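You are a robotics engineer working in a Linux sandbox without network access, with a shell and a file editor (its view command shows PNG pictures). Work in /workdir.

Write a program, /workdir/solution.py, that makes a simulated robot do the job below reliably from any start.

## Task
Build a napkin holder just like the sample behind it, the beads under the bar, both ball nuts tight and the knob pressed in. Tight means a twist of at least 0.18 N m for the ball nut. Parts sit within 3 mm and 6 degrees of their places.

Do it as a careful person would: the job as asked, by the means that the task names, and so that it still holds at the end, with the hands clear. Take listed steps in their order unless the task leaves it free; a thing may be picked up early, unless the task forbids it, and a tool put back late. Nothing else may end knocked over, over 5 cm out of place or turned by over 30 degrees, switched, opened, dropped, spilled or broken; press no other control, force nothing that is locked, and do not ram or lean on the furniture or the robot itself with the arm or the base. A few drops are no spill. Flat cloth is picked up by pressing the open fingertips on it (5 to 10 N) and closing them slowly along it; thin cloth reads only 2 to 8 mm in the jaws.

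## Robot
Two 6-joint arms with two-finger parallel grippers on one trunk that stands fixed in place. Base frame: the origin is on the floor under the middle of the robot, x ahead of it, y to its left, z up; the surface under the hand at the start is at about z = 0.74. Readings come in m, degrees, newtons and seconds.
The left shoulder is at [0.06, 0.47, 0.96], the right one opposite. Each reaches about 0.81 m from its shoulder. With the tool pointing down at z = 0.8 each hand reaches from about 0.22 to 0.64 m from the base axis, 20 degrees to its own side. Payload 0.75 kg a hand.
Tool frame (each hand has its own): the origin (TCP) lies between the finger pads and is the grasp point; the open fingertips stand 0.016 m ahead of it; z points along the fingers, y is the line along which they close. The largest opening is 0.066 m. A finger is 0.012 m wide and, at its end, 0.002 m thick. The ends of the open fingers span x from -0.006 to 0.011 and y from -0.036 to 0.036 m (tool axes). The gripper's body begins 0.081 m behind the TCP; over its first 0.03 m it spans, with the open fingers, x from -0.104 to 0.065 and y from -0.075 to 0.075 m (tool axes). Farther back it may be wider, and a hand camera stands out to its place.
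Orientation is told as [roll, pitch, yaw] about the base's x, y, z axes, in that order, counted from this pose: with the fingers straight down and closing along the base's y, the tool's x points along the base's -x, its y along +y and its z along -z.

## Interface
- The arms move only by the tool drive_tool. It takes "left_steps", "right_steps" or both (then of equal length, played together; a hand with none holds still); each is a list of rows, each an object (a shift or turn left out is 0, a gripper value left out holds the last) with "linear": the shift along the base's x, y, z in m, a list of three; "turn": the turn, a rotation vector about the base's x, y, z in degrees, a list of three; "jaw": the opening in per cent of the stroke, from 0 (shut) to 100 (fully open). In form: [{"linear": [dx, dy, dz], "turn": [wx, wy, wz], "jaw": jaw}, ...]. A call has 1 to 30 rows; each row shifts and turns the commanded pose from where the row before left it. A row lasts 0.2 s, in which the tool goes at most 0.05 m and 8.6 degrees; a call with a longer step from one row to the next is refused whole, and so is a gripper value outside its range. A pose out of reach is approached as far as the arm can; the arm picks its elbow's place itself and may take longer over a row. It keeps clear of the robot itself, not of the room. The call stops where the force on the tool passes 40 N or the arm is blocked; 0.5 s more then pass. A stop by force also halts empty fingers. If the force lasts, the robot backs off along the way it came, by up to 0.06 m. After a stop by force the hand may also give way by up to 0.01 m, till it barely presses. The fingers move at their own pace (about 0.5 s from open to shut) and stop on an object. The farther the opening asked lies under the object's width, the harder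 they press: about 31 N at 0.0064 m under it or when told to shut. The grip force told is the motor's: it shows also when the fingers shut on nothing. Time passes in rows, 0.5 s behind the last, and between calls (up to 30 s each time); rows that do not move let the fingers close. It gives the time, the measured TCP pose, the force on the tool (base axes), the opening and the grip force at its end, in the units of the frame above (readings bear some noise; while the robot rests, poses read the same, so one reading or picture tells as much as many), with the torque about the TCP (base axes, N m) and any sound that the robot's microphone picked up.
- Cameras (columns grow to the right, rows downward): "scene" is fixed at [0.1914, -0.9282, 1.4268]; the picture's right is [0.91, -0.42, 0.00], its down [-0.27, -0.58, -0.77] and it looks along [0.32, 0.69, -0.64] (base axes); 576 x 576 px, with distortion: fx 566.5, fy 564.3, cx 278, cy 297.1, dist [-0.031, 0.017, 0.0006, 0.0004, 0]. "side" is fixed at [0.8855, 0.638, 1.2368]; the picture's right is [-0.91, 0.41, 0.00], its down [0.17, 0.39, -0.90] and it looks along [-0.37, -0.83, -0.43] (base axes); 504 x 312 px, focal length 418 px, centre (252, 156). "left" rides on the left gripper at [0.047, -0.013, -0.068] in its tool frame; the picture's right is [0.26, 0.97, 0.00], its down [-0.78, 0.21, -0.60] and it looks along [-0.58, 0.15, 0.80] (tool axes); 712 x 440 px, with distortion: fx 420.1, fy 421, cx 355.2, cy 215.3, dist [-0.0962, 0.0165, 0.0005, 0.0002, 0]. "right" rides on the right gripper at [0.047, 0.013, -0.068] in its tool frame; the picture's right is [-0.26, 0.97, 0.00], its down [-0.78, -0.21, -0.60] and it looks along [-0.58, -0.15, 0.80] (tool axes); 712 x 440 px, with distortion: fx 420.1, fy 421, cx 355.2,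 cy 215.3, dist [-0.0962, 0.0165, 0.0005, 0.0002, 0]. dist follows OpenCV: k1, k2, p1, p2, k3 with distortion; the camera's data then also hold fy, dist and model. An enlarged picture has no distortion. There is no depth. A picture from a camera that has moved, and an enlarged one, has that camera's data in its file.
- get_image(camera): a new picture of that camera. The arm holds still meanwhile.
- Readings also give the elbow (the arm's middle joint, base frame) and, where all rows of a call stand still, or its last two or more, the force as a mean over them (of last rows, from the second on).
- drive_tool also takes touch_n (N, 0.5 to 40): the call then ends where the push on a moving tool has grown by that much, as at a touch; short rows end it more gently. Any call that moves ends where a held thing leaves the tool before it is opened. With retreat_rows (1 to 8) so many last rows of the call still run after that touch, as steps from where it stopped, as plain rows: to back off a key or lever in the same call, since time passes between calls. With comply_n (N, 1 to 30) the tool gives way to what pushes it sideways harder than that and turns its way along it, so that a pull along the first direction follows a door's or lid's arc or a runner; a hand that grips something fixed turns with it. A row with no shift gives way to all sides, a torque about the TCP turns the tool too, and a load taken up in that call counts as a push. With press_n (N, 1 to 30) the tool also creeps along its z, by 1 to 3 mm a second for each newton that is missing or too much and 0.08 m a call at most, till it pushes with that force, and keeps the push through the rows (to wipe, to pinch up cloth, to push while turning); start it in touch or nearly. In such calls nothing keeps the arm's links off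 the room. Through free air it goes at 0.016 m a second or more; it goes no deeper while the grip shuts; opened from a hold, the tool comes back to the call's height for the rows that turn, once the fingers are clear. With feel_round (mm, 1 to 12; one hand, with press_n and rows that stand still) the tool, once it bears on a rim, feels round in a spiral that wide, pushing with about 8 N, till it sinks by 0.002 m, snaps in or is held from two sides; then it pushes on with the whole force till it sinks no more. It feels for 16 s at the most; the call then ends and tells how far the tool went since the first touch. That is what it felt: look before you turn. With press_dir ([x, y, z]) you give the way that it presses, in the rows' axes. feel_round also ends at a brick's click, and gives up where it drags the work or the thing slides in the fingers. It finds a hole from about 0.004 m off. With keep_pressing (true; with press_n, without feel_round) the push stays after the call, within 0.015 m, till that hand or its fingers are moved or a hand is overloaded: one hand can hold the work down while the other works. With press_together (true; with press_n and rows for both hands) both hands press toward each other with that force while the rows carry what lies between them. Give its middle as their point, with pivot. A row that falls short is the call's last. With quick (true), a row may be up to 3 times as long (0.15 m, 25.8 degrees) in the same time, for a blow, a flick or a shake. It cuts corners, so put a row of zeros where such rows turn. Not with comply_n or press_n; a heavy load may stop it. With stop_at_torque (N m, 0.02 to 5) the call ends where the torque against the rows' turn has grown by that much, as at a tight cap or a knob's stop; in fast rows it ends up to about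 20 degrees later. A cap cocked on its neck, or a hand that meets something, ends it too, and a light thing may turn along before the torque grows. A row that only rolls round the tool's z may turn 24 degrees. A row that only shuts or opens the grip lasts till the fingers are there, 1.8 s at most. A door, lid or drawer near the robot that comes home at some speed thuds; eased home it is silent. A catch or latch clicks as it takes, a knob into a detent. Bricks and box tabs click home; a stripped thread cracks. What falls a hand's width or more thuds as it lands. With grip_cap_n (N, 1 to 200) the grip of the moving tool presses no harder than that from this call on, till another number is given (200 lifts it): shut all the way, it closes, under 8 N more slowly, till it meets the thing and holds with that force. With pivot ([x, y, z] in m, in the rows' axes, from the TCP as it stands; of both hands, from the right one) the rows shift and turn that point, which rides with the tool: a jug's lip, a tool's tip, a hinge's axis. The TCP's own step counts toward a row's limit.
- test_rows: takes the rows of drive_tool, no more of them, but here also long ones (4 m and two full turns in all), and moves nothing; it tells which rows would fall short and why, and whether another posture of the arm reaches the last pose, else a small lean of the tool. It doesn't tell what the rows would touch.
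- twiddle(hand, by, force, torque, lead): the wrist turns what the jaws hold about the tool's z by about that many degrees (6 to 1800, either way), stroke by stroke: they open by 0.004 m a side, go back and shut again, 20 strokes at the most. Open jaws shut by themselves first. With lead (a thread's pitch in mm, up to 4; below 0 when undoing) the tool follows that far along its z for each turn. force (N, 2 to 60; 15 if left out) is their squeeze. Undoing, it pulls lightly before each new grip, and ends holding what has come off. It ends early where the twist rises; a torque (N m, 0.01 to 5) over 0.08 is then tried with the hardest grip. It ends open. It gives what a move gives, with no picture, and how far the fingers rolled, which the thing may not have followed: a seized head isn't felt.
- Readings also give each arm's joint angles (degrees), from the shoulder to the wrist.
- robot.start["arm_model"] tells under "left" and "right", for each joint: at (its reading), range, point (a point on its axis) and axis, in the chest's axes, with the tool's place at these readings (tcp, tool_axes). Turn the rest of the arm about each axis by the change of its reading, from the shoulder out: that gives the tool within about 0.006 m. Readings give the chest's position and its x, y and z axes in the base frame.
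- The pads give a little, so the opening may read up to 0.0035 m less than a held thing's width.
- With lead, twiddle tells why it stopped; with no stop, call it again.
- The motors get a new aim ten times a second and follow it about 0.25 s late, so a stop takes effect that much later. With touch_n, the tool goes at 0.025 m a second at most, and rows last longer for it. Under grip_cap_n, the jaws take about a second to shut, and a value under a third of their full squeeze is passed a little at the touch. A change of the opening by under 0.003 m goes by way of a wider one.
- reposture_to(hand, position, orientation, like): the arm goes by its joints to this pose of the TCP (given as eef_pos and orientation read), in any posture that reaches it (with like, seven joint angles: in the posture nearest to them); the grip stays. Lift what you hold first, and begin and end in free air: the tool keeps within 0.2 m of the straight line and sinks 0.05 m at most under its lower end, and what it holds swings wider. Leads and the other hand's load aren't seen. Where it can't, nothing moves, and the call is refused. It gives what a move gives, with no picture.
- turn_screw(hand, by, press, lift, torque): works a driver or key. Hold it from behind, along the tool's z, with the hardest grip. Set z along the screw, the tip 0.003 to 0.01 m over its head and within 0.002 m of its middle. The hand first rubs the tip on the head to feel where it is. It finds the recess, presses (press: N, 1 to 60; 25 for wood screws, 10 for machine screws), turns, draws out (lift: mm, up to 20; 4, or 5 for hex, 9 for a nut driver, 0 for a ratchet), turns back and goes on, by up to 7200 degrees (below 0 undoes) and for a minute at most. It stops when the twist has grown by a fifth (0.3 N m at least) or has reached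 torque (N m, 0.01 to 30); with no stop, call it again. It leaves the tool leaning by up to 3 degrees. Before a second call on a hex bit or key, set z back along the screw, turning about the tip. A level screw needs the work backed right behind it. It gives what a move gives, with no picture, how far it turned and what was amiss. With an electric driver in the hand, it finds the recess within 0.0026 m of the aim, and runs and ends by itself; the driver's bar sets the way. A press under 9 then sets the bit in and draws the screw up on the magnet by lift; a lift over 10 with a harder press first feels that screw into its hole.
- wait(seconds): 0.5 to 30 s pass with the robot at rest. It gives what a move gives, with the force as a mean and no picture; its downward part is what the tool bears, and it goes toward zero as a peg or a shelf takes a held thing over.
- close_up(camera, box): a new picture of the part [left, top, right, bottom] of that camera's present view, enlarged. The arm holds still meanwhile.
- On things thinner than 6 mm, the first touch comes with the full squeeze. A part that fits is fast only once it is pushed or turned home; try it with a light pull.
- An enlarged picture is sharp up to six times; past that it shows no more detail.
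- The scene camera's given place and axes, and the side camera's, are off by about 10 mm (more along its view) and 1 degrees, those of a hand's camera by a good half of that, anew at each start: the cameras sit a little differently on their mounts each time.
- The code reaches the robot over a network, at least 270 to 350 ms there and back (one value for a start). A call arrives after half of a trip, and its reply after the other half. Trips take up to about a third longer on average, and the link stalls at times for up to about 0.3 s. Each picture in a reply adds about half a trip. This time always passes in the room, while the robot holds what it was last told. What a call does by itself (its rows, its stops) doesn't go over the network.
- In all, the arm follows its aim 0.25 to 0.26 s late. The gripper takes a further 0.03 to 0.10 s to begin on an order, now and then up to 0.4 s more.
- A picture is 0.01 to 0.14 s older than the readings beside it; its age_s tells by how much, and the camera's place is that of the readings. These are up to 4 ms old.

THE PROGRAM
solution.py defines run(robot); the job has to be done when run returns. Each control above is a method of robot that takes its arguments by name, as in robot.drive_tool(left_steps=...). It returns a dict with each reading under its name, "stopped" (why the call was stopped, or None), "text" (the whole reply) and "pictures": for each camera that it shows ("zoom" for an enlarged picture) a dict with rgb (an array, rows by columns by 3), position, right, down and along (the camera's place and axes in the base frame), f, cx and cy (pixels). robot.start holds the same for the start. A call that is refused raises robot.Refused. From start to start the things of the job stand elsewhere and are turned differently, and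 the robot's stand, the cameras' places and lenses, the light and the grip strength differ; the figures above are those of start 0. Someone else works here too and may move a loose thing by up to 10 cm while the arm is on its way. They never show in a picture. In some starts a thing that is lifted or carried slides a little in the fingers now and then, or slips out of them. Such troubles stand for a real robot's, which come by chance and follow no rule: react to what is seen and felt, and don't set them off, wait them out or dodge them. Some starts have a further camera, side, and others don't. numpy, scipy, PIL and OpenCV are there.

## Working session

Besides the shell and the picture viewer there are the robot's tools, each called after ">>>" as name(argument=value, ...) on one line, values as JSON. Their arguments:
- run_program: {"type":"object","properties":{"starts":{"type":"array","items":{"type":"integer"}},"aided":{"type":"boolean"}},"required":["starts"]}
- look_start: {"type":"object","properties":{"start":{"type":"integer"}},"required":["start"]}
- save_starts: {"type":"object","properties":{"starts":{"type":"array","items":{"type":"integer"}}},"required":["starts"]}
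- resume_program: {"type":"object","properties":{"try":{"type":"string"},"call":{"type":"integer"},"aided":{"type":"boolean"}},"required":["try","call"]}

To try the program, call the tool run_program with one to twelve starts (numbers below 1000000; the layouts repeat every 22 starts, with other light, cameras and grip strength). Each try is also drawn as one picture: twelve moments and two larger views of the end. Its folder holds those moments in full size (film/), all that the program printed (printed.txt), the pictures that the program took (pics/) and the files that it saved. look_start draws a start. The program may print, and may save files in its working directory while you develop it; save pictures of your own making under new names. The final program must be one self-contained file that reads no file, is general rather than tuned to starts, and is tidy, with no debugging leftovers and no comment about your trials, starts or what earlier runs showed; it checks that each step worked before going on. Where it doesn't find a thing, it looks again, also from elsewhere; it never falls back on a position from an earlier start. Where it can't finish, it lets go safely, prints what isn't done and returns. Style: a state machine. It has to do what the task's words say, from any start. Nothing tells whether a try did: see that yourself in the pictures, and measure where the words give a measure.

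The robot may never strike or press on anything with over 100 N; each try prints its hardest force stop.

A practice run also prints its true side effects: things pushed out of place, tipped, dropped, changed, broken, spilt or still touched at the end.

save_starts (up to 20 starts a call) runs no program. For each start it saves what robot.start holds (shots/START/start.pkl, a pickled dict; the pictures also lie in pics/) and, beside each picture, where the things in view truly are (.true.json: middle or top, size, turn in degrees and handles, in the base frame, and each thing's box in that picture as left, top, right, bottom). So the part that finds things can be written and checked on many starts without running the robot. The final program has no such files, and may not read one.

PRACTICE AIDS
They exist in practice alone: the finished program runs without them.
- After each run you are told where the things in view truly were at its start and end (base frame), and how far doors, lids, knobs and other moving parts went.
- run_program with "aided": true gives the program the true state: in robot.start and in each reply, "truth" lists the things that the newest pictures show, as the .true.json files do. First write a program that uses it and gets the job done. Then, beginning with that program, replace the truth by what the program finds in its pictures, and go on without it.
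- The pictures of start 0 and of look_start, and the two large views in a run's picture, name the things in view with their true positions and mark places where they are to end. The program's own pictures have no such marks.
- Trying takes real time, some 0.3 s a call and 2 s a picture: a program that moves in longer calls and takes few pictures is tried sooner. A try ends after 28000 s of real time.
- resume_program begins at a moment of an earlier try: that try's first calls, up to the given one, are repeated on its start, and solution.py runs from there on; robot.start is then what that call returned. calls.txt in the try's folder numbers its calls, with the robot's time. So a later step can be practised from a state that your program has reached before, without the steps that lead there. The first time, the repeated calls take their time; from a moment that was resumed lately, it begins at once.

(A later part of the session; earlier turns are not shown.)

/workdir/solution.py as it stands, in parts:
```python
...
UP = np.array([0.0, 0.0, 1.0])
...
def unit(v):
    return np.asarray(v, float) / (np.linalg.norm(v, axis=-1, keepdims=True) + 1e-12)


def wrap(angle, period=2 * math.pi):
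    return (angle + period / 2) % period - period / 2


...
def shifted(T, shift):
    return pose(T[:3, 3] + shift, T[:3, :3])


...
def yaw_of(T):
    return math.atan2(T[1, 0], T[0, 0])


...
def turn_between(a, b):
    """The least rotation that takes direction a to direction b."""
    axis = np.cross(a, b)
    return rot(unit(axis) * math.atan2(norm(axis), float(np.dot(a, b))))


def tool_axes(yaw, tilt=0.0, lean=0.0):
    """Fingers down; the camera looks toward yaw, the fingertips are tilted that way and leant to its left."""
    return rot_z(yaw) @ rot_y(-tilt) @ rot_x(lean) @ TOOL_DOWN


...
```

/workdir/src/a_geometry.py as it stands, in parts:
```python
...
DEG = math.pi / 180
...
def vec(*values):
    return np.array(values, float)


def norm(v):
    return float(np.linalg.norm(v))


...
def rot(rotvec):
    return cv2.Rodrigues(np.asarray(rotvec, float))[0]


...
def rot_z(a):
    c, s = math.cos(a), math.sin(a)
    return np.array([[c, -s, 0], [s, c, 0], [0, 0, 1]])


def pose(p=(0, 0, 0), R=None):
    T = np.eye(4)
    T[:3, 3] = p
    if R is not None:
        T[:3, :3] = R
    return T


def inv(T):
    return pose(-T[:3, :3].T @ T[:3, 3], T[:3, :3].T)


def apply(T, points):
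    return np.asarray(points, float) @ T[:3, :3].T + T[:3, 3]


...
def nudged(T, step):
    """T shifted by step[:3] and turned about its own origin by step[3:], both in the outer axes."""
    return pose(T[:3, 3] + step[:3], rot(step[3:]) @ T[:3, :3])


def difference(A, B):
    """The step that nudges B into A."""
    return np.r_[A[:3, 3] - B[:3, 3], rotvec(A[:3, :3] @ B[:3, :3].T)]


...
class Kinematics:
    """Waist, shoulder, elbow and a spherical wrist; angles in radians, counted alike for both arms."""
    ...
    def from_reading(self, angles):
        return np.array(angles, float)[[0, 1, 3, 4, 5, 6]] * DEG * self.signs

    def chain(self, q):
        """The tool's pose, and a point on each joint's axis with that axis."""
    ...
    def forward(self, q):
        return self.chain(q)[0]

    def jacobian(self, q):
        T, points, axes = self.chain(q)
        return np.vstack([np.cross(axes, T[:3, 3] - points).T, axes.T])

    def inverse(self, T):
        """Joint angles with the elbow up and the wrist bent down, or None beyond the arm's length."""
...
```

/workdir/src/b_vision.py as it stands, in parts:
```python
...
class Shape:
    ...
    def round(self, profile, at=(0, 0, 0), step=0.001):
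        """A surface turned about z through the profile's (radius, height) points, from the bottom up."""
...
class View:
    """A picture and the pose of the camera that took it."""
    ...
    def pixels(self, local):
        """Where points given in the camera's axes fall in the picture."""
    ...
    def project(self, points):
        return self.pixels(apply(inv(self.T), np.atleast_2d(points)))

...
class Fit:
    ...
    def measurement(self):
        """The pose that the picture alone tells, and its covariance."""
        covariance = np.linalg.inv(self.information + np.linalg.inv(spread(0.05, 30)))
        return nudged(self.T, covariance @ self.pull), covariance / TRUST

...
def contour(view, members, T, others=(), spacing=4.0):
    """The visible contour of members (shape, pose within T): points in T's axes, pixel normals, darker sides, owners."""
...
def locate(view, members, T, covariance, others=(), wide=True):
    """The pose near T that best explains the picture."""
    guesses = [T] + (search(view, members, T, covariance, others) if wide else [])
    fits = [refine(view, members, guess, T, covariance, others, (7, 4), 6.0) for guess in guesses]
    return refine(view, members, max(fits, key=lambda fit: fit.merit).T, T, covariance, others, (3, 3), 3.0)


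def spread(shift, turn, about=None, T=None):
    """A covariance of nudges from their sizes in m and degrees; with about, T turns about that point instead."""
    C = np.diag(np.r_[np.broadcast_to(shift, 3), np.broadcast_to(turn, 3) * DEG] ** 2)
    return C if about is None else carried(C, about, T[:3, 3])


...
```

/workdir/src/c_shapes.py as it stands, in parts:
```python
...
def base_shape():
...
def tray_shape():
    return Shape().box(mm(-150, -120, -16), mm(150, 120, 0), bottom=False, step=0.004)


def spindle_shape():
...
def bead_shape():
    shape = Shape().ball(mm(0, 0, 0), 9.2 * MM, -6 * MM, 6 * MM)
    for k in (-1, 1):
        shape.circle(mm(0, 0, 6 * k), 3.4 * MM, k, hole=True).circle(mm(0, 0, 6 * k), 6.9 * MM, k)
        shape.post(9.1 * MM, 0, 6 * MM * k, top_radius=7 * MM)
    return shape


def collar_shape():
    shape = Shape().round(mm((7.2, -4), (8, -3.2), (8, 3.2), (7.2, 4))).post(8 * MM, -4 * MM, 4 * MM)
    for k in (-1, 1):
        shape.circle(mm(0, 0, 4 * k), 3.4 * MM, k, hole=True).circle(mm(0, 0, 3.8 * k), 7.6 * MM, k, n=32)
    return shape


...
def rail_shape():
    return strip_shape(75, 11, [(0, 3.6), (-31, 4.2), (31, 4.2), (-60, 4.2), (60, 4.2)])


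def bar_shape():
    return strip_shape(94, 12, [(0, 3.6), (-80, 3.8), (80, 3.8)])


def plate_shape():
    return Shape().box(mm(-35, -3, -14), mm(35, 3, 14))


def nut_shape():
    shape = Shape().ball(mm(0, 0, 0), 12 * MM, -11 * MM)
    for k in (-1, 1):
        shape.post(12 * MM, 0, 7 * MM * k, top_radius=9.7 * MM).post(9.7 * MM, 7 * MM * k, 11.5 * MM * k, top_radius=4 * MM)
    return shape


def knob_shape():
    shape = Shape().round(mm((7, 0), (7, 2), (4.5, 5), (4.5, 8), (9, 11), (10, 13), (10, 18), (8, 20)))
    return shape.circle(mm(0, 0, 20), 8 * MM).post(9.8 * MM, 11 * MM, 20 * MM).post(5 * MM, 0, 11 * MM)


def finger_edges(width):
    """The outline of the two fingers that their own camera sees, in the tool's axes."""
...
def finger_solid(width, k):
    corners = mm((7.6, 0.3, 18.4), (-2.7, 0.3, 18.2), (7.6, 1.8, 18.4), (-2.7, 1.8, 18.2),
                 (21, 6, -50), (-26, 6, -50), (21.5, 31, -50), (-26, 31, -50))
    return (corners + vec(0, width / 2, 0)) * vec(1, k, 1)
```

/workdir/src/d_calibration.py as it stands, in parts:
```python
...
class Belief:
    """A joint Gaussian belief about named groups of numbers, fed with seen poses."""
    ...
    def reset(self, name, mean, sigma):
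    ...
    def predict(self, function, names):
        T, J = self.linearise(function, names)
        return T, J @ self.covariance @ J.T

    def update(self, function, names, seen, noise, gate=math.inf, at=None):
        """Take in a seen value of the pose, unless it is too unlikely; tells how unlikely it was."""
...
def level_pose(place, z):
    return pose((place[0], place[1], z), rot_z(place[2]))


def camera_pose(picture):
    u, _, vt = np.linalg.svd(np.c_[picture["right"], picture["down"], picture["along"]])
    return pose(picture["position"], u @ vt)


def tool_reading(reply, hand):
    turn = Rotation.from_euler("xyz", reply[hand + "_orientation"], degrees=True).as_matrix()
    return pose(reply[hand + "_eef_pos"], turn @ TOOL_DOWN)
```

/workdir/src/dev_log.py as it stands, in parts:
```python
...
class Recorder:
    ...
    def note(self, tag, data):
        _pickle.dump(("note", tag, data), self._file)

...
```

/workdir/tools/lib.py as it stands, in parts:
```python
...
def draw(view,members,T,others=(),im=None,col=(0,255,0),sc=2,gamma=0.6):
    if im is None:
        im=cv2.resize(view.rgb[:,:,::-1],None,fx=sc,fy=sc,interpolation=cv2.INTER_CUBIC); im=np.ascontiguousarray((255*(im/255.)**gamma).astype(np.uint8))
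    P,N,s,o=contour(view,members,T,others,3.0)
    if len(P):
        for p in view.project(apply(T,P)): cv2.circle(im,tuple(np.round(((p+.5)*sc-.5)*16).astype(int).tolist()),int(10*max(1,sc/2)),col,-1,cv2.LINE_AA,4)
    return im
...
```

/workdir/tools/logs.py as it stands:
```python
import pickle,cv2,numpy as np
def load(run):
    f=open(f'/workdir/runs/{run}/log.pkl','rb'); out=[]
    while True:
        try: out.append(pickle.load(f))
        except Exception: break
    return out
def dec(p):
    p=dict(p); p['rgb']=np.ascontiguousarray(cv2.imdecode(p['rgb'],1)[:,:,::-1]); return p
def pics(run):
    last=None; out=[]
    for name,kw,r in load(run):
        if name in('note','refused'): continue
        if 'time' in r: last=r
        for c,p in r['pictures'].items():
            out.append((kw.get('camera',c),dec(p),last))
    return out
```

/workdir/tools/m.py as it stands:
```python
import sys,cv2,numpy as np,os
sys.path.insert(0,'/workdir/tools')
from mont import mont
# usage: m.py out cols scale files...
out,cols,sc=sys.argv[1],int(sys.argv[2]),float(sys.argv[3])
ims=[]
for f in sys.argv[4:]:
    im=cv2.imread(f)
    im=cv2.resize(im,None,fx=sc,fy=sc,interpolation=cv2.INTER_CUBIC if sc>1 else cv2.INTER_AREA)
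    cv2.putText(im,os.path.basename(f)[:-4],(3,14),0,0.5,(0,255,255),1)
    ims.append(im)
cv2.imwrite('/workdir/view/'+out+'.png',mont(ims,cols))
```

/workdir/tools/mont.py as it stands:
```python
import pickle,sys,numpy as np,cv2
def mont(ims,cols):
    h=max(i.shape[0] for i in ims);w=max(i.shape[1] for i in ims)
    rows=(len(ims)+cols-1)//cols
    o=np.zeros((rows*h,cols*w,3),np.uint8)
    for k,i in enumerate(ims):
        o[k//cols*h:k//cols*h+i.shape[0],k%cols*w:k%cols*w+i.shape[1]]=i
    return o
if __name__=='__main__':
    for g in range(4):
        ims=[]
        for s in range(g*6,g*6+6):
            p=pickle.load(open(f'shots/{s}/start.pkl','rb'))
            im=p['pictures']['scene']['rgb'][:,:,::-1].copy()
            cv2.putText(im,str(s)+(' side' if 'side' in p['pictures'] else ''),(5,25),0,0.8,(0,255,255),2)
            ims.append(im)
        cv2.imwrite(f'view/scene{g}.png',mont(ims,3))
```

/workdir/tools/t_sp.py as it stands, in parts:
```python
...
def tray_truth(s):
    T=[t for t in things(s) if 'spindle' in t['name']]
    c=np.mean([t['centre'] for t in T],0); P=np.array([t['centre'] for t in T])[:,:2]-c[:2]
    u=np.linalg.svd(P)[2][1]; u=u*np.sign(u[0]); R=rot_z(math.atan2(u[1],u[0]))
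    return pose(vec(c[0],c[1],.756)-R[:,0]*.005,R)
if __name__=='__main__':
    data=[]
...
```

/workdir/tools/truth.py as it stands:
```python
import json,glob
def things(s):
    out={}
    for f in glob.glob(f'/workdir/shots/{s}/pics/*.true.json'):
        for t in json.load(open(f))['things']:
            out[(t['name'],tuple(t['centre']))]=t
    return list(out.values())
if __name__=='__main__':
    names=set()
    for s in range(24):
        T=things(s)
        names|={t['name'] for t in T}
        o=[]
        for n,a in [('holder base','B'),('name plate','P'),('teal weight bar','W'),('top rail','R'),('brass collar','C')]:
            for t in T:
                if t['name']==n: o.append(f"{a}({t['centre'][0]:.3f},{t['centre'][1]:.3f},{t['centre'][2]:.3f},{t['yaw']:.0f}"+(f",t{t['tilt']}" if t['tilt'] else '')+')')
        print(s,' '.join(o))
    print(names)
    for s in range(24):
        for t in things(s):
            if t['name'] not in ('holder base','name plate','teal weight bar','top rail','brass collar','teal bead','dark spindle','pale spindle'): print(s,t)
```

```bash
cd /workdir; cat > src/e_arm.py <<'E'


# ---------------------------------------------------------------- arms

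DEAD_BAND = vec(0.25, 0.67, 0.5, 0.12, 0.1, 0.3) * DEG     # how far a joint's command must lead before it follows
GIVE = vec(0, 0.13, 0.2, 0.7, 0.6, 0) * DEG                # how far a joint sags for each N m
STROKE = 0.066


class Arm:
    """One arm with its gripper and camera. Poses are true ones; joint angles are as the motors read them."""

    def __init__(self, robot, belief, hand):
        self.robot, self.belief, self.hand = robot, belief, hand
        start = robot.start
        self.kinematics = Kinematics(start["arm_model"][hand], start["chest position"])
        self.shoulder = self.kinematics.shoulder
        self.told_mount = inv(tool_reading(start, hand)) @ camera_pose(start["pictures"][hand])
        self.names = [hand + " offsets", hand + " stand", hand + " mount"]
        belief.reset(self.names[0], np.zeros(6), vec(1.2, 0.7, 0.7, 2.5, 2.5, 2.5) * DEG)
        belief.reset(self.names[1], np.zeros(6), np.r_[0.008, 0.005, 0.003, vec(0.4, 0.4, 0.01) * DEG])
        belief.reset(self.names[2], np.zeros(6), np.r_[0.005, 0.005, 0.007, vec(0.5, 0.5, 0.5) * DEG])
        self.lag, self.q, self.held = np.zeros(6), None, None
        self.read(start)

    # what the readings mean

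    def read(self, reply):
        told = self.kinematics.from_reading(reply[self.hand + "_joint angles"])
        self.moved_to(self.agreed(told, tool_reading(reply, self.hand), 0.4))
        self.width = reply[self.hand + "_gripper_width"]
        self.squeeze = reply[self.hand + "_finger_force"]
        self.force = np.array(reply[self.hand + "_force"], float)
        self.moment = np.array(reply[self.hand + "_moment"], float)

    def agreed(self, q, told_pose, share):
        """Joint angles between q and those of a told pose of the tool."""
        J = self.kinematics.jacobian(q) * vec(1, 1, 1, 0.25, 0.25, 0.25)[:, None]
        miss = difference(told_pose, self.kinematics.forward(q)) * vec(1, 1, 1, 0.25, 0.25, 0.25)
        return q + share * np.linalg.solve(J.T @ J + 1e-4 * np.eye(6), J.T @ miss)

    def moved_to(self, q):
        if self.q is not None:
            self.lag = np.clip(self.lag + self.q - self.sag(self.q) - q + self.sag(q), -DEAD_BAND, DEAD_BAND)
        self.q = q

    def sag(self, q):
        T, points, axes = self.kinematics.chain(q)
        torque = np.zeros(6)
        for centre, mass, last in (((points[1] + points[2]) / 2, 0.8, 2), ((points[2] + points[3]) / 2, 0.9, 3),
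                                   (0.6 * points[3] + 0.4 * T[:3, 3], 0.9, 6)):
            arm = centre - points[:last]
            torque[:last] += 9.8 * mass * (arm[:, 0] * axes[:last, 1] - arm[:, 1] * axes[:last, 0])
        return GIVE * torque

    def stand(self, error):
        R = rot(error[3:])
        return pose(self.shoulder + error[:3] - R @ self.shoulder, R)

    def tool_at(self, q):
        return self.stand(self.belief[self.names[1]]) @ self.kinematics.forward(q + self.belief[self.names[0]])

    def camera_function(self, q):
        return lambda offsets, stand, mount: (self.stand(stand) @ self.kinematics.forward(q + offsets)
                                              @ nudged(self.told_mount, mount))

    @property
    def T(self):
        return self.tool_at(self.q)

    @property
    def mount(self):
        return nudged(self.told_mount, self.belief[self.names[2]])

    def joints_for(self, T, slack=0.0):
        """The joint readings that put the tool at T, or None if it is out of easy reach."""
        q = self.kinematics.inverse(inv(self.stand(self.belief[self.names[1]])) @ T)
        if q is None:
            return None
        q = q - self.belief[self.names[0]]
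        low = np.maximum(self.kinematics.low + 8 * DEG, vec(-100, -60, 27, -115, 14, -170) * DEG) - slack
        high = np.minimum(self.kinematics.high - 8 * DEG, vec(100, 64, 160, 115, 125, 170) * DEG) + slack
        return q if (q > low).all() and (q < high).all() else None

    # motion

    def drive(self, path, jaw=None, rest=0, **options):
        """Follow the joint path, a row for each entry, with the command led by the joints' sag and friction."""
        q, lag = self.q, self.lag
        aim = q - self.sag(q) + lag
        last, rows, aims = self.kinematics.forward(aim), [], []
        for target in path:
            step = target - q
            moving = np.abs(step) > 0.015 * DEG
            q = np.where(moving, target, q)
            lag = np.where(moving, np.clip(lag + 12 * step, -DEAD_BAND, DEAD_BAND), lag)
            aim = q - self.sag(q) + lag
            T = self.kinematics.forward(aim)
            d = difference(T, last)
            pieces = math.ceil(max(norm(d[:3]) / 0.049, norm(d[3:]) / (8.5 * DEG), 1e-6))
            rows += [{"linear": (d[:3] / pieces).tolist(), "turn": (d[3:] / pieces / DEG).tolist()} for _ in range(pieces)]
            aims += [(q, lag)] * pieces
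            last = T
        rows += [{} for _ in range(rest if rows else max(rest, 1))]
        aims += [(q, lag)] * (len(rows) - len(aims))
        if jaw is not None:
            rows[0]["jaw"] = float(np.clip(jaw / STROKE * 100, 0, 100))
        for first in range(0, len(rows), 30):
            reply = self.robot.drive_tool(**{self.hand + "_steps": rows[first:first + 30]}, **options)
            self.q, self.lag = aims[min(first + 29, len(rows) - 1)]
            if reply["stopped"] or "press_n" in options:
                self.q, self.lag = None, np.zeros(6)
            self.read(reply)
            if reply["stopped"]:
                break
        return reply

    def straight(self, start, end, step=0.02):
        """The joint path of a straight move, or None where it leaves the arm's reach."""
        d = difference(end, start)
        n = math.ceil(max(norm(d[:3]) / step, norm(d[3:]) / (7 * DEG), 1e-6))
        path = [self.joints_for(nudged(start, d * (i + 1) / n), 4 * DEG) for i in range(n)]
        return None if any(q is None for q in path) else path

    def swing(self, start, end, step=0.04):
        """The joint path of a move by the joints, eased at its end."""
        samples = [self.kinematics.forward(start + (end - start) * s) for s in np.linspace(0, 1, 7)]
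        rates = np.array([difference(a, b) for a, b in zip(samples, samples[1:])]) * 6
        n = math.ceil(max(np.linalg.norm(rates[:, :3], axis=1).max() / step,
                          np.linalg.norm(rates[:, 3:], axis=1).max() / (7.6 * DEG), np.abs(end - start).max() / (12 * DEG), 1e-6))
        shares = np.r_[np.arange(1, n) / n, 1 - 0.3 / n, 1] if n > 1 else [1.0]
        return [start + (end - start) * s for s in shares]

    def settle(self, T, point=(0, 0, 0), within=0.0005, tries=4):
        """Creep till the given point of the tool is that near its place at T; tells how near it got."""
        for attempt in range(tries + 1):
            miss = (apply(T, point) - apply(self.T, point)) * vec(1, 1, 0.4)
            target = self.joints_for(T, 4 * DEG)
            if attempt == tries or target is None or (norm(miss) < within and norm(difference(T, self.T)[3:]) < 0.5 * DEG):
                return norm(miss)
            self.drive([target], rest=1)
E
cd tools; python3 - <<'E'
from lib import *
from truth import things
from t_sp import tray_truth
SL,SR=vec(.06,.47),vec(.06,-.47)
for s in range(22):
    T=things(s); b=[t for t in T if t['name']=='holder base'][0]
    B=pose((*b['centre'][:2],0),rot_z(b['yaw']*DEG))
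    d=lambda P,S:np.linalg.norm(np.atleast_2d(P)[:,:2]-S,axis=1)
    rods=apply(B,[(-.08,0,0),(.08,0,0)]); sp=np.array([t['centre'] for t in T if 'spindle' in t['name']])
    print(s,'base',b['centre'][:2],b['yaw'],'rodsL',d(rods,SL).round(2),'rodsR',d(rods,SR).round(2),'spL',d(sp,SL).max().round(2),'spR',np.sort(d(sp,SR))[[0,1,-1]].round(2), 'tray',tray_truth(s)[:2,3].round(2))
E
```

```text
0 base [0.503, -0.184] 0.0 rodsL [0.75 0.84] rodsR [0.46 0.6 ] spL 0.68 spR [0.64 0.68 0.81] tray [0.51 0.09]
1 base [0.372, -0.15] -72.0 rodsL [0.62 0.77] rodsR [0.49 0.42] spL 0.52 spR [0.63 0.66 0.81] tray [0.38 0.17]
2 base [0.468, -0.145] 71.0 rodsL [0.79 0.69] rodsR [0.46 0.59] spL 0.64 spR [0.64 0.68 0.81] tray [0.48 0.12]
3 base [0.495, -0.128] 0.0 rodsL [0.7  0.79] rodsR [0.49 0.62] spL 0.66 spR [0.65 0.7  0.83] tray [0.51 0.11]
4 base [0.402, -0.208] -70.0 rodsL [0.68 0.84] rodsR [0.46 0.41] spL 0.62 spR [0.61 0.65 0.78] tray [0.44 0.1 ]
5 base [0.5, -0.107] -74.0 rodsL [0.65 0.8 ] rodsR [0.61 0.54] spL 0.61 spR [0.67 0.71 0.85] tray [0.48 0.16]
6 base [0.406, -0.067] 84.0 rodsL [0.7  0.58] rodsR [0.47 0.6 ] spL 0.5 spR [0.7  0.73 0.88] tray [0.41 0.24]
7 base [0.39, -0.135] -156.0 rodsL [0.7  0.69] rodsR [0.55 0.4 ] spL 0.61 spR [0.63 0.67 0.8 ] tray [0.45 0.12]
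8 base [0.554, 0.019] -89.0 rodsL [0.62 0.73] rodsR [0.75 0.64] spL 0.6 spR [0.8  0.84 0.97] tray [0.54 0.27]
9 base [0.545, -0.062] 175.0 rodsL [0.78 0.66] rodsR [0.69 0.58] spL 0.59 spR [0.67 0.71 0.85] tray [0.47 0.17]
10 base [0.401, -0.228] -163.0 rodsL [0.79 0.77] rodsR [0.49 0.34] spL 0.66 spR [0.54 0.59 0.72] tray [0.43 0.04]
11 base [0.541, -0.062] -173.0 rodsL [0.77 0.67] rodsR [0.7  0.57] spL 0.57 spR [0.71 0.75 0.89] tray [0.47 0.21]
12 base [0.459, -0.047] 80.0 rodsL [0.71 0.6 ] rodsR [0.52 0.65] spL 0.65 spR [0.76 0.81 0.94] tray [0.57 0.21]
13 base [0.556, -0.032] -174.0 rodsL [0.76 0.66] rodsR [0.73 0.6 ] spL 0.59 spR [0.73 0.76 0.91] tray [0.51 0.21]
14 base [0.436, -0.099] -82.0 rodsL [0.61 0.76] rodsR [0.58 0.48] spL 0.56 spR [0.65 0.68 0.83] tray [0.43 0.17]
15 base [0.402, -0.067] -104.0 rodsL [0.58 0.69] rodsR [0.6  0.46] spL 0.57 spR [0.69 0.73 0.87] tray [0.46 0.19]
16 base [0.467, -0.163] -77.0 rodsL [0.68 0.83] rodsR [0.55 0.48] spL 0.58 spR [0.65 0.69 0.82] tray [0.44 0.15]
17 base [0.47, -0.078] 8.0 rodsL [0.65 0.73] rodsR [0.5  0.63] spL 0.58 spR [0.65 0.69 0.83] tray [0.44 0.16]
18 base [0.38, -0.099] 5.0 rodsL [0.62 0.69] rodsR [0.44 0.55] spL 0.53 spR [0.63 0.66 0.81] tray [0.39 0.17]
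19 base [0.525, -0.186] 61.0 rodsL [0.84 0.77] rodsR [0.48 0.62] spL 0.65 spR [0.62 0.67 0.8 ] tray [0.48 0.1 ]
20 base [0.507, -0.21] -85.0 rodsL [0.74 0.89] rodsR [0.56 0.49] spL 0.64 spR [0.58 0.62 0.76] tray [0.44 0.08]
21 base [0.429, -0.132] 9.0 rodsL [0.68 0.74] rodsR [0.44 0.57] spL 0.59 spR [0.6  0.64 0.78] tray [0.41 0.12]
```

```bash
cd /workdir; cat > tools/build.sh <<'E'
#!/bin/bash
# build.sh [dev file]: without an argument, the final program
cd /workdir
if [ -z "$1" ]; then cat src/[a-z]_*.py > solution.py; else cat src/[a-z]_*.py src/dev_log.py "$@" > solution.py; fi
python3 -c "import ast;ast.parse(open('/workdir/solution.py').read())"
E
chmod +x tools/build.sh
cat > exp/common.py <<'E'

U6=np.array([1e3,1e3,1e3,1/DEG,1/DEG,1/DEG])
np.set_printoptions(linewidth=170,suppress=True,precision=2)
SH=dict(base=base_shape(),tray=tray_shape(),spindle=spindle_shape(),bead=bead_shape(),collar=collar_shape(),rail=rail_shape(),bar=bar_shape(),plate=plate_shape(),nut=nut_shape(),knob=knob_shape())
I4=np.eye(4)
class X:
    def __init__(s,robot):
        s.robot=robot; s.B=Belief(); s.L=Arm(robot,s.B,'left'); s.R=Arm(robot,s.B,'right'); s.arms=(s.L,s.R)
        s.z={'base':BASE_Z,'rack':TRAY_Z}; s.mem={'base':[(SH['base'],I4)],'rack':[(SH['tray'],I4)]+[(SH['spindle'],pose((x,y,.030))) for x,y in RACK]}
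        s.n=0; s.log=open('out.txt','w')
    def p(s,*a): print(*a,file=s.log); s.log.flush()
    def init(s):
        tr=s.robot.start['truth']; s.truth=tr
        b=[t for t in tr if t['name']=='holder base'][0]
        s.B.reset('base',vec(*b['centre'][:2],b['yaw']*DEG),vec(.0005,.0005,.4*DEG))
        T=[t for t in tr if 'spindle' in t['name']]
        c=np.mean([t['centre'] for t in T],0); P=np.array([t['centre'] for t in T])[:,:2]-c[:2]
        u=np.linalg.svd(P)[2][1]; u=u*np.sign(u[0])
        s.B.reset('rack',vec(c[0]-u[0]*.005,c[1]-u[1]*.005,math.atan2(u[1],u[0])),vec(.001,.001,.5*DEG))
        for a in s.arms:
            v=View(s.robot.start['pictures'][a.hand]); v.T=a.mount
            f=locate(v,[(finger_edges(a.width),I4)],I4,spread(.007,.6,v.T[:3,3],I4)); M,R=f.measurement()
            s.B.update(lambda m:v.T@inv(nudged(a.told_mount,m)),a.names[2:],M,R+spread(.0004,.25))
    def place(s,n): return level_pose(s.B[n],s.z[n])
    def blind(s,v,a,held=True):
        m=np.zeros(v.blind.shape,np.uint8)
        for k in(-1,1):
            P=finger_solid(a.width,k); P=np.array([p+(q-p)*t for p in P for q in P for t in(0,.4,.6,.75)])
            Lc=apply(inv(a.mount),P); Lc=Lc[Lc[:,2]>.012]
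            cv2.fillConvexPoly(m,cv2.convexHull(np.clip(v.pixels(Lc),-3000,3000).astype(np.int32)),1)
        v.blind=cv2.dilate(m,np.ones((7,7),np.uint8))>0
    def look(s,a,marks=('base','rack'),tag=''):
        p=s.robot.get_image(camera=a.hand)['pictures'][a.hand]
        a.moved_to(a.agreed(a.q,camera_pose(p)@inv(a.told_mount),.5))
        v=View(p); s.blind(v,a); cam=a.camera_function(a.q); out=[]
        for n in marks:
            v.T=cam(*[s.B[k] for k in a.names])
            fn=lambda j,st,m,L,V=v.T:V@inv(cam(j,st,m))@level_pose(L,s.z[n])
            T,C=s.B.predict(fn,a.names+[n]); floor=spread(.0002,.04,v.T[:3,3],T)
            others=[(sh,s.place(o)@M,.002) for o in s.mem if o!=n for sh,M in s.mem[o]]+([(a.held[0],a.T@a.held[1],.003)] if a.held else [])
            if len(contour(v,s.mem[n],T,others)[0])<60: continue
            f=locate(v,s.mem[n],T,C*2+floor*4,others,wide=np.trace(C[:3,:3])>.002**2); M,R=f.measurement()
            if f.support>.5: out.append((n,round(f.support,2),f.count,round(s.B.update(fn,a.names+[n],M,R+floor,60))))
            else: out.append((n,round(f.support,2),f.count,'rej'))
        v.T=cam(*[s.B[k] for k in a.names]); s.n+=1
        s.p('look',s.robot.count,tag,out); s.robot.note('view',(a.hand,v.T,a.T,a.width,tag,s.place('base'),s.place('rack')))
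        return v
    def travel(s,a,T,jaw=None,z=.95):
        q=a.joints_for(T,4*DEG); assert q is not None,('unreachable',T[:3,3])
        path=[]; S=a.T; q0=a.q
        def raised(T):
            for zz in (z,z-.02,z-.04,z-.06):
                H=shifted(T,UP*max(0,zz-T[2,3]))
                if a.joints_for(H,4*DEG) is not None: return H
            return T
        if S[2,3]<z-.005: path+=a.straight(S,raised(S),.035); q0=path[-1]
        H=raised(T); path+=a.swing(q0,a.joints_for(H,4*DEG))
        if H[2,3]>T[2,3]+1e-4: path+=a.straight(H,T,.03)
        r=a.drive(path,jaw,rest=1)
        s.p('travel',(difference(a.T,T)*U6),r['stopped'] or '','t=%.0f'%r['time']); return r
    def line(s,a,T,step=.02,jaw=None,rest=1,tag='line',**kw):
        r=a.drive(a.straight(a.T,T,step),jaw,rest,**kw)
        s.p(tag,(difference(a.T,T)*U6),'F',a.force,'w %.1f'%(a.width*1e3),r['stopped'] or '',s.sound(r)); return r
    def sound(s,r): return {k:v for k,v in r.items() if k not in ('text','pictures','truth','stopped','time') and not k.startswith(('left','right','chest'))} or ''
    def settle(s,a,T,point=(0,0,0),within=.0004):
        n=s.robot.count; e=a.settle(T,point,within); s.p('settle',s.robot.count-n,'calls',(difference(a.T@pose(point),T@pose(point))*U6))
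    def view(s,a,target,yaw,tilt,lean,dist):
        Rc=tool_axes(yaw,tilt,lean)@a.mount[:3,:3]
        return pose(target-Rc@unit(vec(0,-0.15,1))*dist,Rc)@inv(a.mount)
    def hd(s,a,p): return math.atan2(p[1]-a.shoulder[1],p[0]-a.shoulder[0])
    def survey(s,a,targets):
        for tg,views in targets:
            for dy,tilt,lean in views:
                for extra in (0,10,20):
                    T=s.view(a,tg,s.hd(a,tg)+dy*DEG,(tilt+extra)*DEG,lean*DEG,.29)
                    if a.joints_for(T) is not None and T[2,3]>.9: s.travel(a,T,z=.9); s.look(a); break
    def park(s,a):
        k=np.sign(a.shoulder[1]); s.travel(a,pose((.33,k*.40,1.03),tool_axes(0)))
    def zoom(s,cam,p,half):
        v=View(s.robot.start['pictures'][cam]); u=v.project(p)[0]; h=half*v.f[0]/norm(p-v.T[:3,3]); w=h*v.width/v.height
        box=[max(0,u[0]-w),max(0,u[1]-h),min(v.width,u[0]+w),min(v.height,u[1]+h)]
        try: s.robot.close_up(camera=cam,box=[int(b) for b in box])
        except s.robot.Refused as e: s.p(e)
    def grip(s,a,jaw=0,**kw):
        r=a.drive([],jaw,rest=2,**kw); s.p('grip w %.1f f %.1f'%(a.width*1e3,a.squeeze),'F',a.force,r['stopped'] or '',s.sound(r)); return r
    def inhand(s,a,v,sig=(.002,.0006,.003),turn=(1,3,1)):
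        sh,M=a.held; W=v.T; v.T=a.mount
        f=locate(v,[(sh,I4)],M,spread(sig,turn),wide=False); v.T=W
        s.p('inhand',round(f.support,2),f.count,difference(f.T,M)*U6); a.held=(sh,f.T); s.robot.note('held',(a.hand,f.T)); return f
E
cat > exp/e1.py <<'E'
def run(robot):
    robot=Recorder(robot); x=X(robot); x.init(); L,R=x.L,x.R
    x.park(R)
    x.survey(L,[(x.place('rack')[:3,3],[(0,0,0),(60,0,0),(-50,-10,10)]),(x.place('base')[:3,3],[(0,0,0),(50,10,0),(-40,10,-10)])])
    Bs=x.place('base'); holes=sorted([apply(Bs,(sx*ROD_X,y,0)) for sx in(-1,1) for y in HOLES_Y],key=lambda p:norm(p-L.shoulder))
    loc=[apply(inv(Bs),h) for h in holes]
    for n,(idx,hl,off) in enumerate([(0,0,0),(1,1,.0012),(4,2,.0025)]):
        P=x.place('rack')@pose((*RACK[idx],.030)); c=P[:3,3]
        tilt=0 if n==0 else 20*DEG
        G=pose(c+UP*.022,tool_axes(x.hd(L,c),tilt)); G=G@pose((-.0025,0,-.006))
        H=shifted(G,UP*.04)
        x.travel(L,H,jaw=.030); v=x.look(L,tag='prepick')
        P=x.place('rack')@pose((*RACK[idx],.030)); G=shifted(G,P[:3,3]-c)
        x.line(L,G); x.settle(L,G); x.look(L,tag='atgrasp')
        x.grip(L); x.mem['rack']=[m for m in x.mem['rack'] if norm(m[1][:2,3]-RACK[idx])>1e-4]
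        L.held=(SH['spindle'],inv(L.T)@P); x.look(L,marks=(),tag='gripped')
        x.line(L,shifted(G,UP*.006),step=.003); x.line(L,shifted(G,UP*.1),step=.02)
        v=x.look(L,tag='lifted'); x.inhand(L,v)
        if n==0:
            for cam in('scene','side'): x.zoom(cam,apply(L.T,(0,0,.02)),.06); x.zoom(cam,apply(L.T,(0,0,-.07)),.15)
        def goal(dz):
            Bs=x.place('base'); h=apply(Bs,loc[hl])+vec(off,0,0)
            Rt=tool_axes(yaw,tilt); Rt=turn_between(Rt@L.held[1][:3,2],UP)@Rt
            return pose(h+UP*(.030+dz)-Rt@L.held[1][:3,3],Rt)
        yaw=min([yaw_of(Bs)+k*math.pi/2 for k in(-3,-1,1,3)],key=lambda y:abs(wrap(y-x.hd(L,holes[hl]))))
        x.travel(L,goal(.025)); v=x.look(L,tag='preplace'); x.inhand(L,v)
        tip=apply(L.held[1],(0,0,-.041))
        x.line(L,goal(.015),step=.005); x.settle(L,goal(.015),tip); x.look(L,tag='above')
        for dz in (.011,.008,.005,.002,-.001,-.004,-.008):
            T=goal(dz); path=L.straight(goal(prev if dz<.011 else .015),T,.002); prev=dz
            r=L.drive(path,rest=2); x.p('down',dz,(apply(L.T,tip)-apply(goal(0),tip))*1e3,'F',L.force,'M',L.moment,r['stopped'] or '',x.sound(r))
        x.look(L,tag='down'); x.p(r['text'])
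        if n==2:
            r=L.drive([],rest=3,press_n=12,feel_round=4,press_dir=[0,0,-1]); x.p('feel',(apply(L.T,tip)-apply(goal(0),tip))*1e3,r['text'])
        x.look(L,tag='down2')
        x.grip(L,.026); L.held=None; x.line(L,shifted(L.T,UP*.06)); x.mem['base'].append((SH['spindle'],pose(loc[hl]+UP*.030))); x.look(L,tag='after')
    x.park(L); x.zoom('scene',Bs[:3,3],.12)
E
tools/build.sh exp/common.py exp/e1.py
```

```text
(no output)
```

>>> run_program(starts=[6], aided=true)

```text
start 6: the program ran to its end; ended at 178 s after 115 calls; force stops 0; side effects: none; picture: runs/006_start6/film.png
truly, at the start (base frame, m): holder base middle [0.406, -0.067, 0.796], turned 84.0 degrees; teal bead middle [0.288, 0.305, 0.762], turned -123.0 degrees; teal bead middle [0.306, 0.263, 0.762], turned -90.0 degrees; teal weight bar middle [0.476, -0.313, 0.762], turned -89.0 degrees; name plate middle [0.521, 0.235, 0.774], turned -90.0 degrees; dark spindle middle [0.451, 0.319, 0.786], turned -90.0 degrees; dark spindle middle [0.451, 0.151, 0.786], turned -90.0 degrees; dark spindle middle [0.381, 0.263, 0.786], turned -90.0 degrees; dark spindle middle [0.381, 0.207, 0.786], turned -90.0 degrees; pale spindle middle [0.451, 0.263, 0.786], turned -90.0 degrees; pale spindle middle [0.451, 0.207, 0.786], turned -90.0 degrees; pale spindle middle [0.381, 0.319, 0.786], turned -90.0 degrees; pale spindle middle [0.381, 0.151, 0.786], turned -90.0 degrees; top rail middle [0.561, -0.342, 0.755], turned -55.0 degrees; top rail middle [0.349, -0.385, 0.762], turned 74.0 degrees; brass collar middle [0.29, -0.006, 0.744], turned -122.0 degrees
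truly, at the end (base frame, m): holder base middle [0.406, -0.067, 0.796], turned 84.0 degrees; teal bead middle [0.288, 0.305, 0.762], turned -124.0 degrees; teal bead middle [0.306, 0.263, 0.762], turned -90.0 degrees; teal weight bar middle [0.476, -0.313, 0.762], turned -89.0 degrees; name plate middle [0.521, 0.234, 0.774], turned -90.0 degrees; dark spindle middle [0.451, 0.318, 0.786], turned -90.0 degrees; dark spindle middle [0.453, 0.088, 0.747], turned -123.0 degrees; dark spindle middle [0.381, 0.263, 0.786], turned -90.0 degrees; dark spindle middle [0.384, 0.016, 0.79], turned -52.0 degrees; pale spindle middle [0.451, 0.262, 0.786], turned -90.0 degrees; pale spindle middle [0.451, 0.206, 0.786], turned -90.0 degrees; pale spindle middle [0.381, 0.319, 0.786], turned -90.0 degrees; pale spindle middle [0.356, 0.019, 0.79], turned -51.0 degrees; top rail middle [0.561, -0.342, 0.755], turned -55.0 degrees; top rail middle [0.349, -0.385, 0.762], turned 74.0 degrees; brass collar middle [0.29, -0.006, 0.744], turned -122.0 degrees
```

```bash
cd /workdir; cut -c1-420 runs/006_start6/out.txt; ls runs/006_start6/pics | grep zoom
```

```text
travel [ 0.22 -0.02 -0.07 -0.24 -0.14  0.12]  t=4
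travel [-0.55  0.08  0.12  0.27  0.05 -0.05]  t=6
look 3  [('rack', 0.87, 632, 5)]
travel [ 0.7   0.78 -2.59  0.17  0.07 -0.25]  t=9
look 5  [('rack', 0.88, 587, 1)]
travel [ 0.82  0.18  0.87 -0.15 -0.66  0.35]  t=14
look 7  [('base', 0.97, 215, 2), ('rack', 0.88, 675, 4)]
travel [-1.98  0.88  0.94 -0.09  0.08 -0.38]  t=18
look 9  [('base', 0.93, 497, 4)]
travel [ 0.33 -0.96  0.39 -0.18  0.05  0.07]  t=21
look 11  [('base', 0.98, 482, 2), ('rack', 0.99, 153, 5)]
travel [-0.61  0.02 -3.27  0.4   0.23 -0.06]  t=25
look 13  [('base', 0.97, 537, 4)]
travel [ 2.25  1.66  1.77  0.02 -0.38  0.42]  t=29
look 15 prepick [('rack', 0.84, 319, 18)]
line [ 0.85 -0.92  0.06  0.1  -0.03 -0.11] F [-0.2  0.3  2.2] w 30.3  
settle 4 calls [ 1.21 -0.58  1.16 -0.31 -0.32  0.19]
look 21 atgrasp [('rack', 0.78, 316, 8)]
grip w 11.8 f 22.0 F [ 0.   0.1 -0.5]  
look 23 gripped []
line [ 0.25  0.32 -1.18  0.2  -0.2   0.04] F [ 1.  -0.3 -3.7] w 11.8  
line [-1.06  2.27  2.03  0.04 -0.03 -0.15] F [-1.4  0.7 -2.8] w 11.8  
look 26 lifted [('base', 1.0, 86, 1), ('rack', 0.88, 250, 2)]
inhand 0.76 59 [ 1.75  0.22 -3.25  0.25 -2.92  0.01]
travel [ 0.96 -0.52  3.51 -0.21 -0.11  0.39]  t=48
look 32 preplace [('base', 0.92, 137, 3), ('rack', 0.51, 76, 4)]
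inhand 0.67 54 [ 0.18 -0.14 -0.01 -0.5   0.26 -0.02]
line [ 0.02 -0.69  1.85 -0.11  0.07 -0.  ] F [ 0.1 -1.5  2. ] w 11.8  
settle 4 calls [ 0.66 -0.3   0.38  0.08 -0.04 -0.04]
look 38 above [('base', 0.96, 152, 3), ('rack', 0.43, 75, 'rej')]
down 0.011 [-0.83 -0.52 10.53] F [-0.2 -0.5  2.7] M [0.07 0.01 0.05]  
down 0.008 [-0.03 -0.56  8.19] F [0.6 0.1 1.4] M [-0.01  0.05 -0.06]  
down 0.005 [0.01 0.46 4.46] F [-2.4  2.5  2.4] M [-0.11 -0.02 -0.05]  
down 0.002 [ 0.02 -0.16  4.47] F [-0.4  0.6  6.9] M [0.14 0.06 0.04]  
down -0.001 [ 2.31 -1.19  4.25] F [-0.6  1.  11.4] M [0.17 0.21 0.1 ]  
down -0.004 [ 2.05 -1.17  1.1 ] F [-1.   3.8 14.1] M [ 0.13  0.12 -0.03]  
down -0.008 [ 0.66 -1.17 -7.91] F [-1.3  2.2 14.6] M [0.17 0.17 0.06]  
look 46 down [('base', 0.96, 140, 4)]
time: 67.2
left_eef_pos: [0.3621, 0.0101, 0.8052]
left_orientation: [-0.1, -1.7, -8.7]
left_force: [-1.3, 2.2, 14.6]
left_mean force: [-0.88, 1.86, 14.32]
left_moment: [0.17, 0.17, 0.06]
left_gripper_width: 0.0118
left_finger_force: 22.4
left_joint angles: [57.1, 49.0, 0.0, 61.8, -1.3, 68.0, 48.8]
left_elbow: [0.2038, 0.2461, 1.113]
right_eef_pos: [0.3288, -0.4023, 1.0296]
right_orientation: [-0.3, -0.2, 0.0]
right_force: [0.7, 0.7, -0.2]
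right_mean force: [0.2, 0.4, 0.09]
right_moment: [0.02, 0.01, -0.03]
right_gripper_width: 0.0659
right_finger_force: 0.1
right_joint angles: [14.3, -15.2, 0.0, 112.0, -0.3, 83.1, 14.4]
right_elbow: [0.0396, -0.4727, 1.2641]
left joints allow a turn about the tool's z of: [220.0, -120.0]
chest position: [-0.0002, 0.0, 0.96]
chest axes: [[1.0, 0.0, 0.0002], [0.0, 1.0, 0.0], [-0.0002, 0.0, 1.0]]
look 47 down2 [('base', 0.96, 140, 2)]
grip w 25.8 f 0.0 F [ 0.2 -0.5  1.8]  
line [ -2.02   3.76 -14.97   1.35   0.78  -0.17] F [-0.1  0.8 -2.2] w 25.8  
look 50 after [('base', 0.86, 251, 3)]
travel [-0.89  0.57  2.47  0.05  0.12  0.25]  t=76
look 52 prepick [('rack', 0.85, 440, 7)]
line [-1.36  1.03 -2.05 -0.18  0.05  0.44] F [ 1.  -1.2  1.4] w 29.8  
settle 4 calls [-1.02  0.19 -0.65  0.07  0.27 -0.19]
look 58 atgrasp [('rack', 0.88, 476, 11)]
grip w 11.3 f 22.1 F [ 0.1 -0.2  0. ]  
look 60 gripped []
line [ 0.3   0.49  1.24 -0.12 -0.11 -0.02] F [ 0.1  2.  -2.5] w 11.3  
line [-1.26 -0.88  2.61 -0.15 -0.35 -0.54] F [-0.3  1.2 -2.8] w 11.3  
look 63 lifted [('base', 0.87, 301, 5), ('rack', 0.89, 259, 2)]
inhand 0.78 108 [-0.31  0.41  1.23 -0.34 -0.25  0.13]
travel [ 0.16 -1.93  1.4  -0.06 -0.22  0.06]  t=93
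look 65 preplace [('base', 0.87, 171, 3), ('rack', 0.81, 173, 3)]
inhand 0.77 108 [ 0.07 -0.14  0.    0.12 -0.05 -0.06]
line [-0.15  0.3  -1.97  0.02 -0.06  0.11] F [ 0.7 -1.   2.3] w 11.3  
settle 2 calls [-0.26 -0.26 -0.3   0.06  0.01 -0.3 ]
look 69 above [('base', 0.84, 157, 13), ('rack', 0.71, 149, 3)]
down 0.011 [ 1.8   0.93 12.27] F [-0.1 -1.2  1.2] M [ 0.06  0.03 -0.04]  
down 0.008 [1.07 1.02 9.68] F [-0.8  0.1  4.2] M [ 0.19  0.11 -0.04]  
down 0.005 [-1.05  0.52  1.9 ] F [0.3 0.1 1.2] M [0.04 0.02 0.02]  
down 0.002 [-1.13  0.9   0.08] F [-1.4  0.2  5.4] M [0.04 0.05 0.  ]  
down -0.001 [-0.16  0.23  0.08] F [-2.  -0.2  6.8] M [0.13 0.17 0.03]  
down -0.004 [ 3.55 -0.78 -0.66] F [-0.2 -1.2 11.9] M [0.18 0.14 0.09]  
down -0.008 [ 4.35 -1.9  -0.42] F [-1.1  1.5 14.3] M [0.25 0.12 0.  ]  
look 77 down [('base', 0.61, 165, 6), ('rack', 0.73, 121, 6)]
time: 109.4
left_eef_pos: [0.3847, 0.002, 0.8213]
left_orientation: [-0.5, -24.1, -10.0]
left_force: [-1.1, 1.5, 14.3]
left_mean force: [-1.08, 2.68, 15.1]
left_moment: [0.25, 0.12, 0.0]
left_gripper_width: 0.0113
left_finger_force: 21.7
left_joint angles: [61.6, 42.6, 0.0, 74.5, -24.3, 49.6, 65.2]
left_elbow: [0.1794, 0.253, 1.1382]
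right_eef_pos: [0.3287, -0.4025, 1.0299]
right_orientation: [-0.3, -0.3, 0.0]
right_force: [0.5, -0.5, -0.6]
right_mean force: [-0.17, -0.04, -0.04]
right_moment: [-0.01, -0.04, 0.0]
right_gripper_width: 0.0659
right_finger_force: 0.1
right_joint angles: [14.3, -15.3, 0.0, 112.0, -0.3, 83.0, 14.3]
right_elbow: [0.0391, -0.4753, 1.2624]
left joints allow a turn about the tool's z of: [240.0, -110.0]
chest position: [-0.0002, 0.0001, 0.96]
chest axes: [[1.0, 0.0, 0.0002], [0.0, 1.0, -0.0001], [-0.0002, 0.0001, 1.0]]
look 78 down2 [('base', 0.61, 165, 4), ('rack', 0.76, 116, 5)]
grip w 25.6 f 0.1 F [0.  2.2 1.4]  
line [ -2.88   3.1  -13.19   1.11   0.93  -0.17] F [-0.4  0.6 -2.2] w 25.6  
look 81 after [('base', 0.81, 269, 10), ('rack', 0.91, 169, 1)]
travel [ 1.02  2.13  2.61 -0.04 -0.22  0.21]  t=118
look 83 prepick [('base', 0.98, 90, 6), ('rack', 0.83, 171, 5)]
line [-0.05  1.53 -1.74  0.26  0.14  0.25] F [ 0.3 -1.1  0.8] w 29.7  
settle 2 calls [ 0.11 -0.07 -0.57 -0.09  0.25  0.13]
look 87 atgrasp [('rack', 0.79, 285, 15)]
grip w 11.3 f 22.3 F [ 0.4 -0.2  0.6]  
look 89 gripped []
line [ 0.35 -0.65 -0.38 -0.24 -0.25 -0.01] F [ 3.8 -3.1 -2.3] w 11.3  
line [-0.58 -0.89  0.65  0.25 -0.01 -0.48] F [ 0.5  0.7 -2.9] w 11.3  
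look 92 lifted [('base', 0.97, 310, 4)]
inhand 0.77 112 [-0.33 -0.81  0.57  0.6   1.6  -0.23]
travel [-1.11 -0.3   1.34  0.09 -0.25  0.22]  t=132
look 94 preplace [('base', 0.98, 230, 10), ('rack', 1.0, 68, 2)]
inhand 0.68 104 [ 0.74 -0.04 -0.93 -0.31 -0.58  0.12]
line [-0.99 -1.39  2.11 -0.4   0.   -0.16] F [-2.4  3.   0.7] w 11.3  
settle 4 calls [ 1.86 -1.16 -0.9  -0.21 -0.35 -0.21]
look 100 above [('base', 0.97, 214, 6), ('rack', 1.0, 64, 4)]
down 0.011 [-0.66  0.33 11.98] F [-2.9  4.4  3.6] M [-0.07 -0.01 -0.04]  
down 0.008 [ 0.75 -1.56 11.64] F [-2.2  2.5  4.1] M [-0.1   0.03 -0.04]  
down 0.005 [ 2.46 -2.23 11.56] F [-3.2  3.7  8.6] M [ 0.    0.04 -0.05]  
down 0.002 [ 5.54 -3.02 11.2 ] F [-1.4  2.8 13.9] M [ 0.1   0.12 -0.01]  
down -0.001 [ 1.08 -2.25 -1.07] F [-3.   4.  13.6] M [-0.03 -0.02 -0.06]  
down -0.004 [ 2.4  -2.13 -2.22] F [-2.2  3.5 17.3] M [-0.02  0.04  0.  ]  
down -0.008 [ 2.05 -2.36 -4.75] F [ 1.1 -2.  16.7] M [0.06 0.09 0.  ]  
look 108 down [('base', 0.98, 207, 5)]
time: 151.4
left_eef_pos: [0.4487, -0.0054, 0.8176]
left_orientation: [0.2, -25.2, -9.5]
left_force: [1.1, -2.0, 16.7]
left_mean force: [1.65, -1.87, 17.22]
left_moment: [0.06, 0.09, 0.0]
left_gripper_width: 0.0113
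left_finger_force: 22.0
left_joint angles: [56.6, 51.4, 0.0, 58.6, -22.6, 54.6, 57.8]
left_elbow: [0.2083, 0.2446, 1.1004]
right_eef_pos: [0.3287, -0.4026, 1.03]
right_orientation: [-0.3, -0.3, 0.0]
right_force: [0.3, 0.4, -0.1]
right_mean force: [0.34, -0.01, -0.16]
right_moment: [0.02, 0.01, -0.05]
right_gripper_width: 0.0659
right_finger_force: 0.1
right_joint angles: [14.3, -15.3, 0.0, 112.0, -0.3, 83.0, 14.3]
right_elbow: [0.0391, -0.4753, 1.2624]
left joints allow a turn about the tool's z of: [230.0, -110.0]
chest position: [-0.0002, 0.0, 0.96]
chest axes: [[1.0, 0.0, 0.0003], [0.0, 1.0, 0.0], [-0.0003, 0.0, 1.0]]
feel [ -4.04   0.87 -10.7 ] time: 168.9
left_eef_pos: [0.4448, -0.0035, 0.811]
left_orientation: [1.5, -23.6, -10.4]
left_force: [-3.6, 4.1, 9.4]
left_mean force: [-0.25, -0.89, 9.55]
left_moment: [-0.1, 0.0, 0.0]
left_gripper_width: 0.0113
left_finger_force: 22.2
left_joint angles: [56.7, 52.3, 0.0, 57.6, -21.6, 56.4, 56.5]
left_elbow: [0.2088, 0.2426, 1.0941]
right_eef_pos: [0.3287, -0.4026, 1.03]
right_orientation: [-0.3, -0.3, 0.0]
right_force: [-0.3, 0.3, 0.2]
right_mean force: [-0.03, 0.06, -0.02]
right_moment: [-0.01, -0.03, -0.03]
right_gripper_width: 0.0659
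right_finger_force: 0.0
right_joint angles: [14.3, -15.3, 0.0, 112.0, -0.3, 83.0, 14.3]
right_elbow: [0.0391, -0.4753, 1.2624]
left joints allow a turn about the tool's z of: [230.0, -120.0]
the left tool went since the first touch: [-0.0041, 0.0012, -0.0063]
chest position: [-0.0001, 0.0, 0.96]
chest axes: [[1.0, 0.0, 0.0002], [0.0, 1.0, 0.0], [-0.0002, 0.0, 1.0]]
look 110 down2 [('base', 0.98, 184, 11)]
grip w 25.2 f 0.1 F [-1.9  1.5  1.4]  
line [ -3.19   3.92 -16.45   1.6    1.23  -0.42] F [-0.7  0.4 -1.5] w 25.2  
look 113 after [('base', 0.76, 270, 6)]
travel [ 3.36  3.91  3.22  0.15 -0.48 -0.02]  t=178
033_zoom.json
033_zoom.png
034_zoom.json
034_zoom.png
035_zoom.json
035_zoom.png
036_zoom.json
036_zoom.png
139_zoom.json
139_zoom.png
```

```bash
cd /workdir; python3 tools/m.py a 2 1.2 runs/006_start6/pics/03[3-6]_zoom.png; cat > tools/t_v.py <<'E'
from lib import *
import sys
# t_v.py run out cols scale tags...   draws looks with these tags
def looks(run):
    out=[]; last=None; held={}
    for name,kw,r in load(run):
        if name=='get_image': last=r['pictures'][kw['camera']]
        if name=='note' and kw=='view': out.append([last,*r,None])
        if name=='note' and kw=='held': out[-1][-1]=r[1]
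    return out
if __name__=='__main__':
    run,o,cols,sc=sys.argv[1:5]; sc=float(sc); ims=[]; Ls=looks(run)
    for i,(p,h,Tc,Tt,w,tag,B,Rk,held) in enumerate(Ls):
        if tag in sys.argv[5:] or str(i) in sys.argv[5:]:
            v=View(dec(p)); v.T=Tc
            im=draw(v,[(base_shape(),np.eye(4))],B,sc=sc,gamma=.7)
            if held is not None and os.environ.get('K'): im=draw(v,[(globals()[os.environ['K']+'_shape'](),np.eye(4))],Tt@held,im=im,col=(255,0,255),sc=sc)
            cv2.putText(im,f'{i} {tag}',(3,16),0,.6,(0,255,255),1); ims.append(im)
    cv2.imwrite(f'/workdir/view/{o}.png',mont(ims,int(cols)))
E
cd tools; K=spindle python3 t_v.py 006_start6 b 2 1 lifted down after
```

```text
(no output)
```

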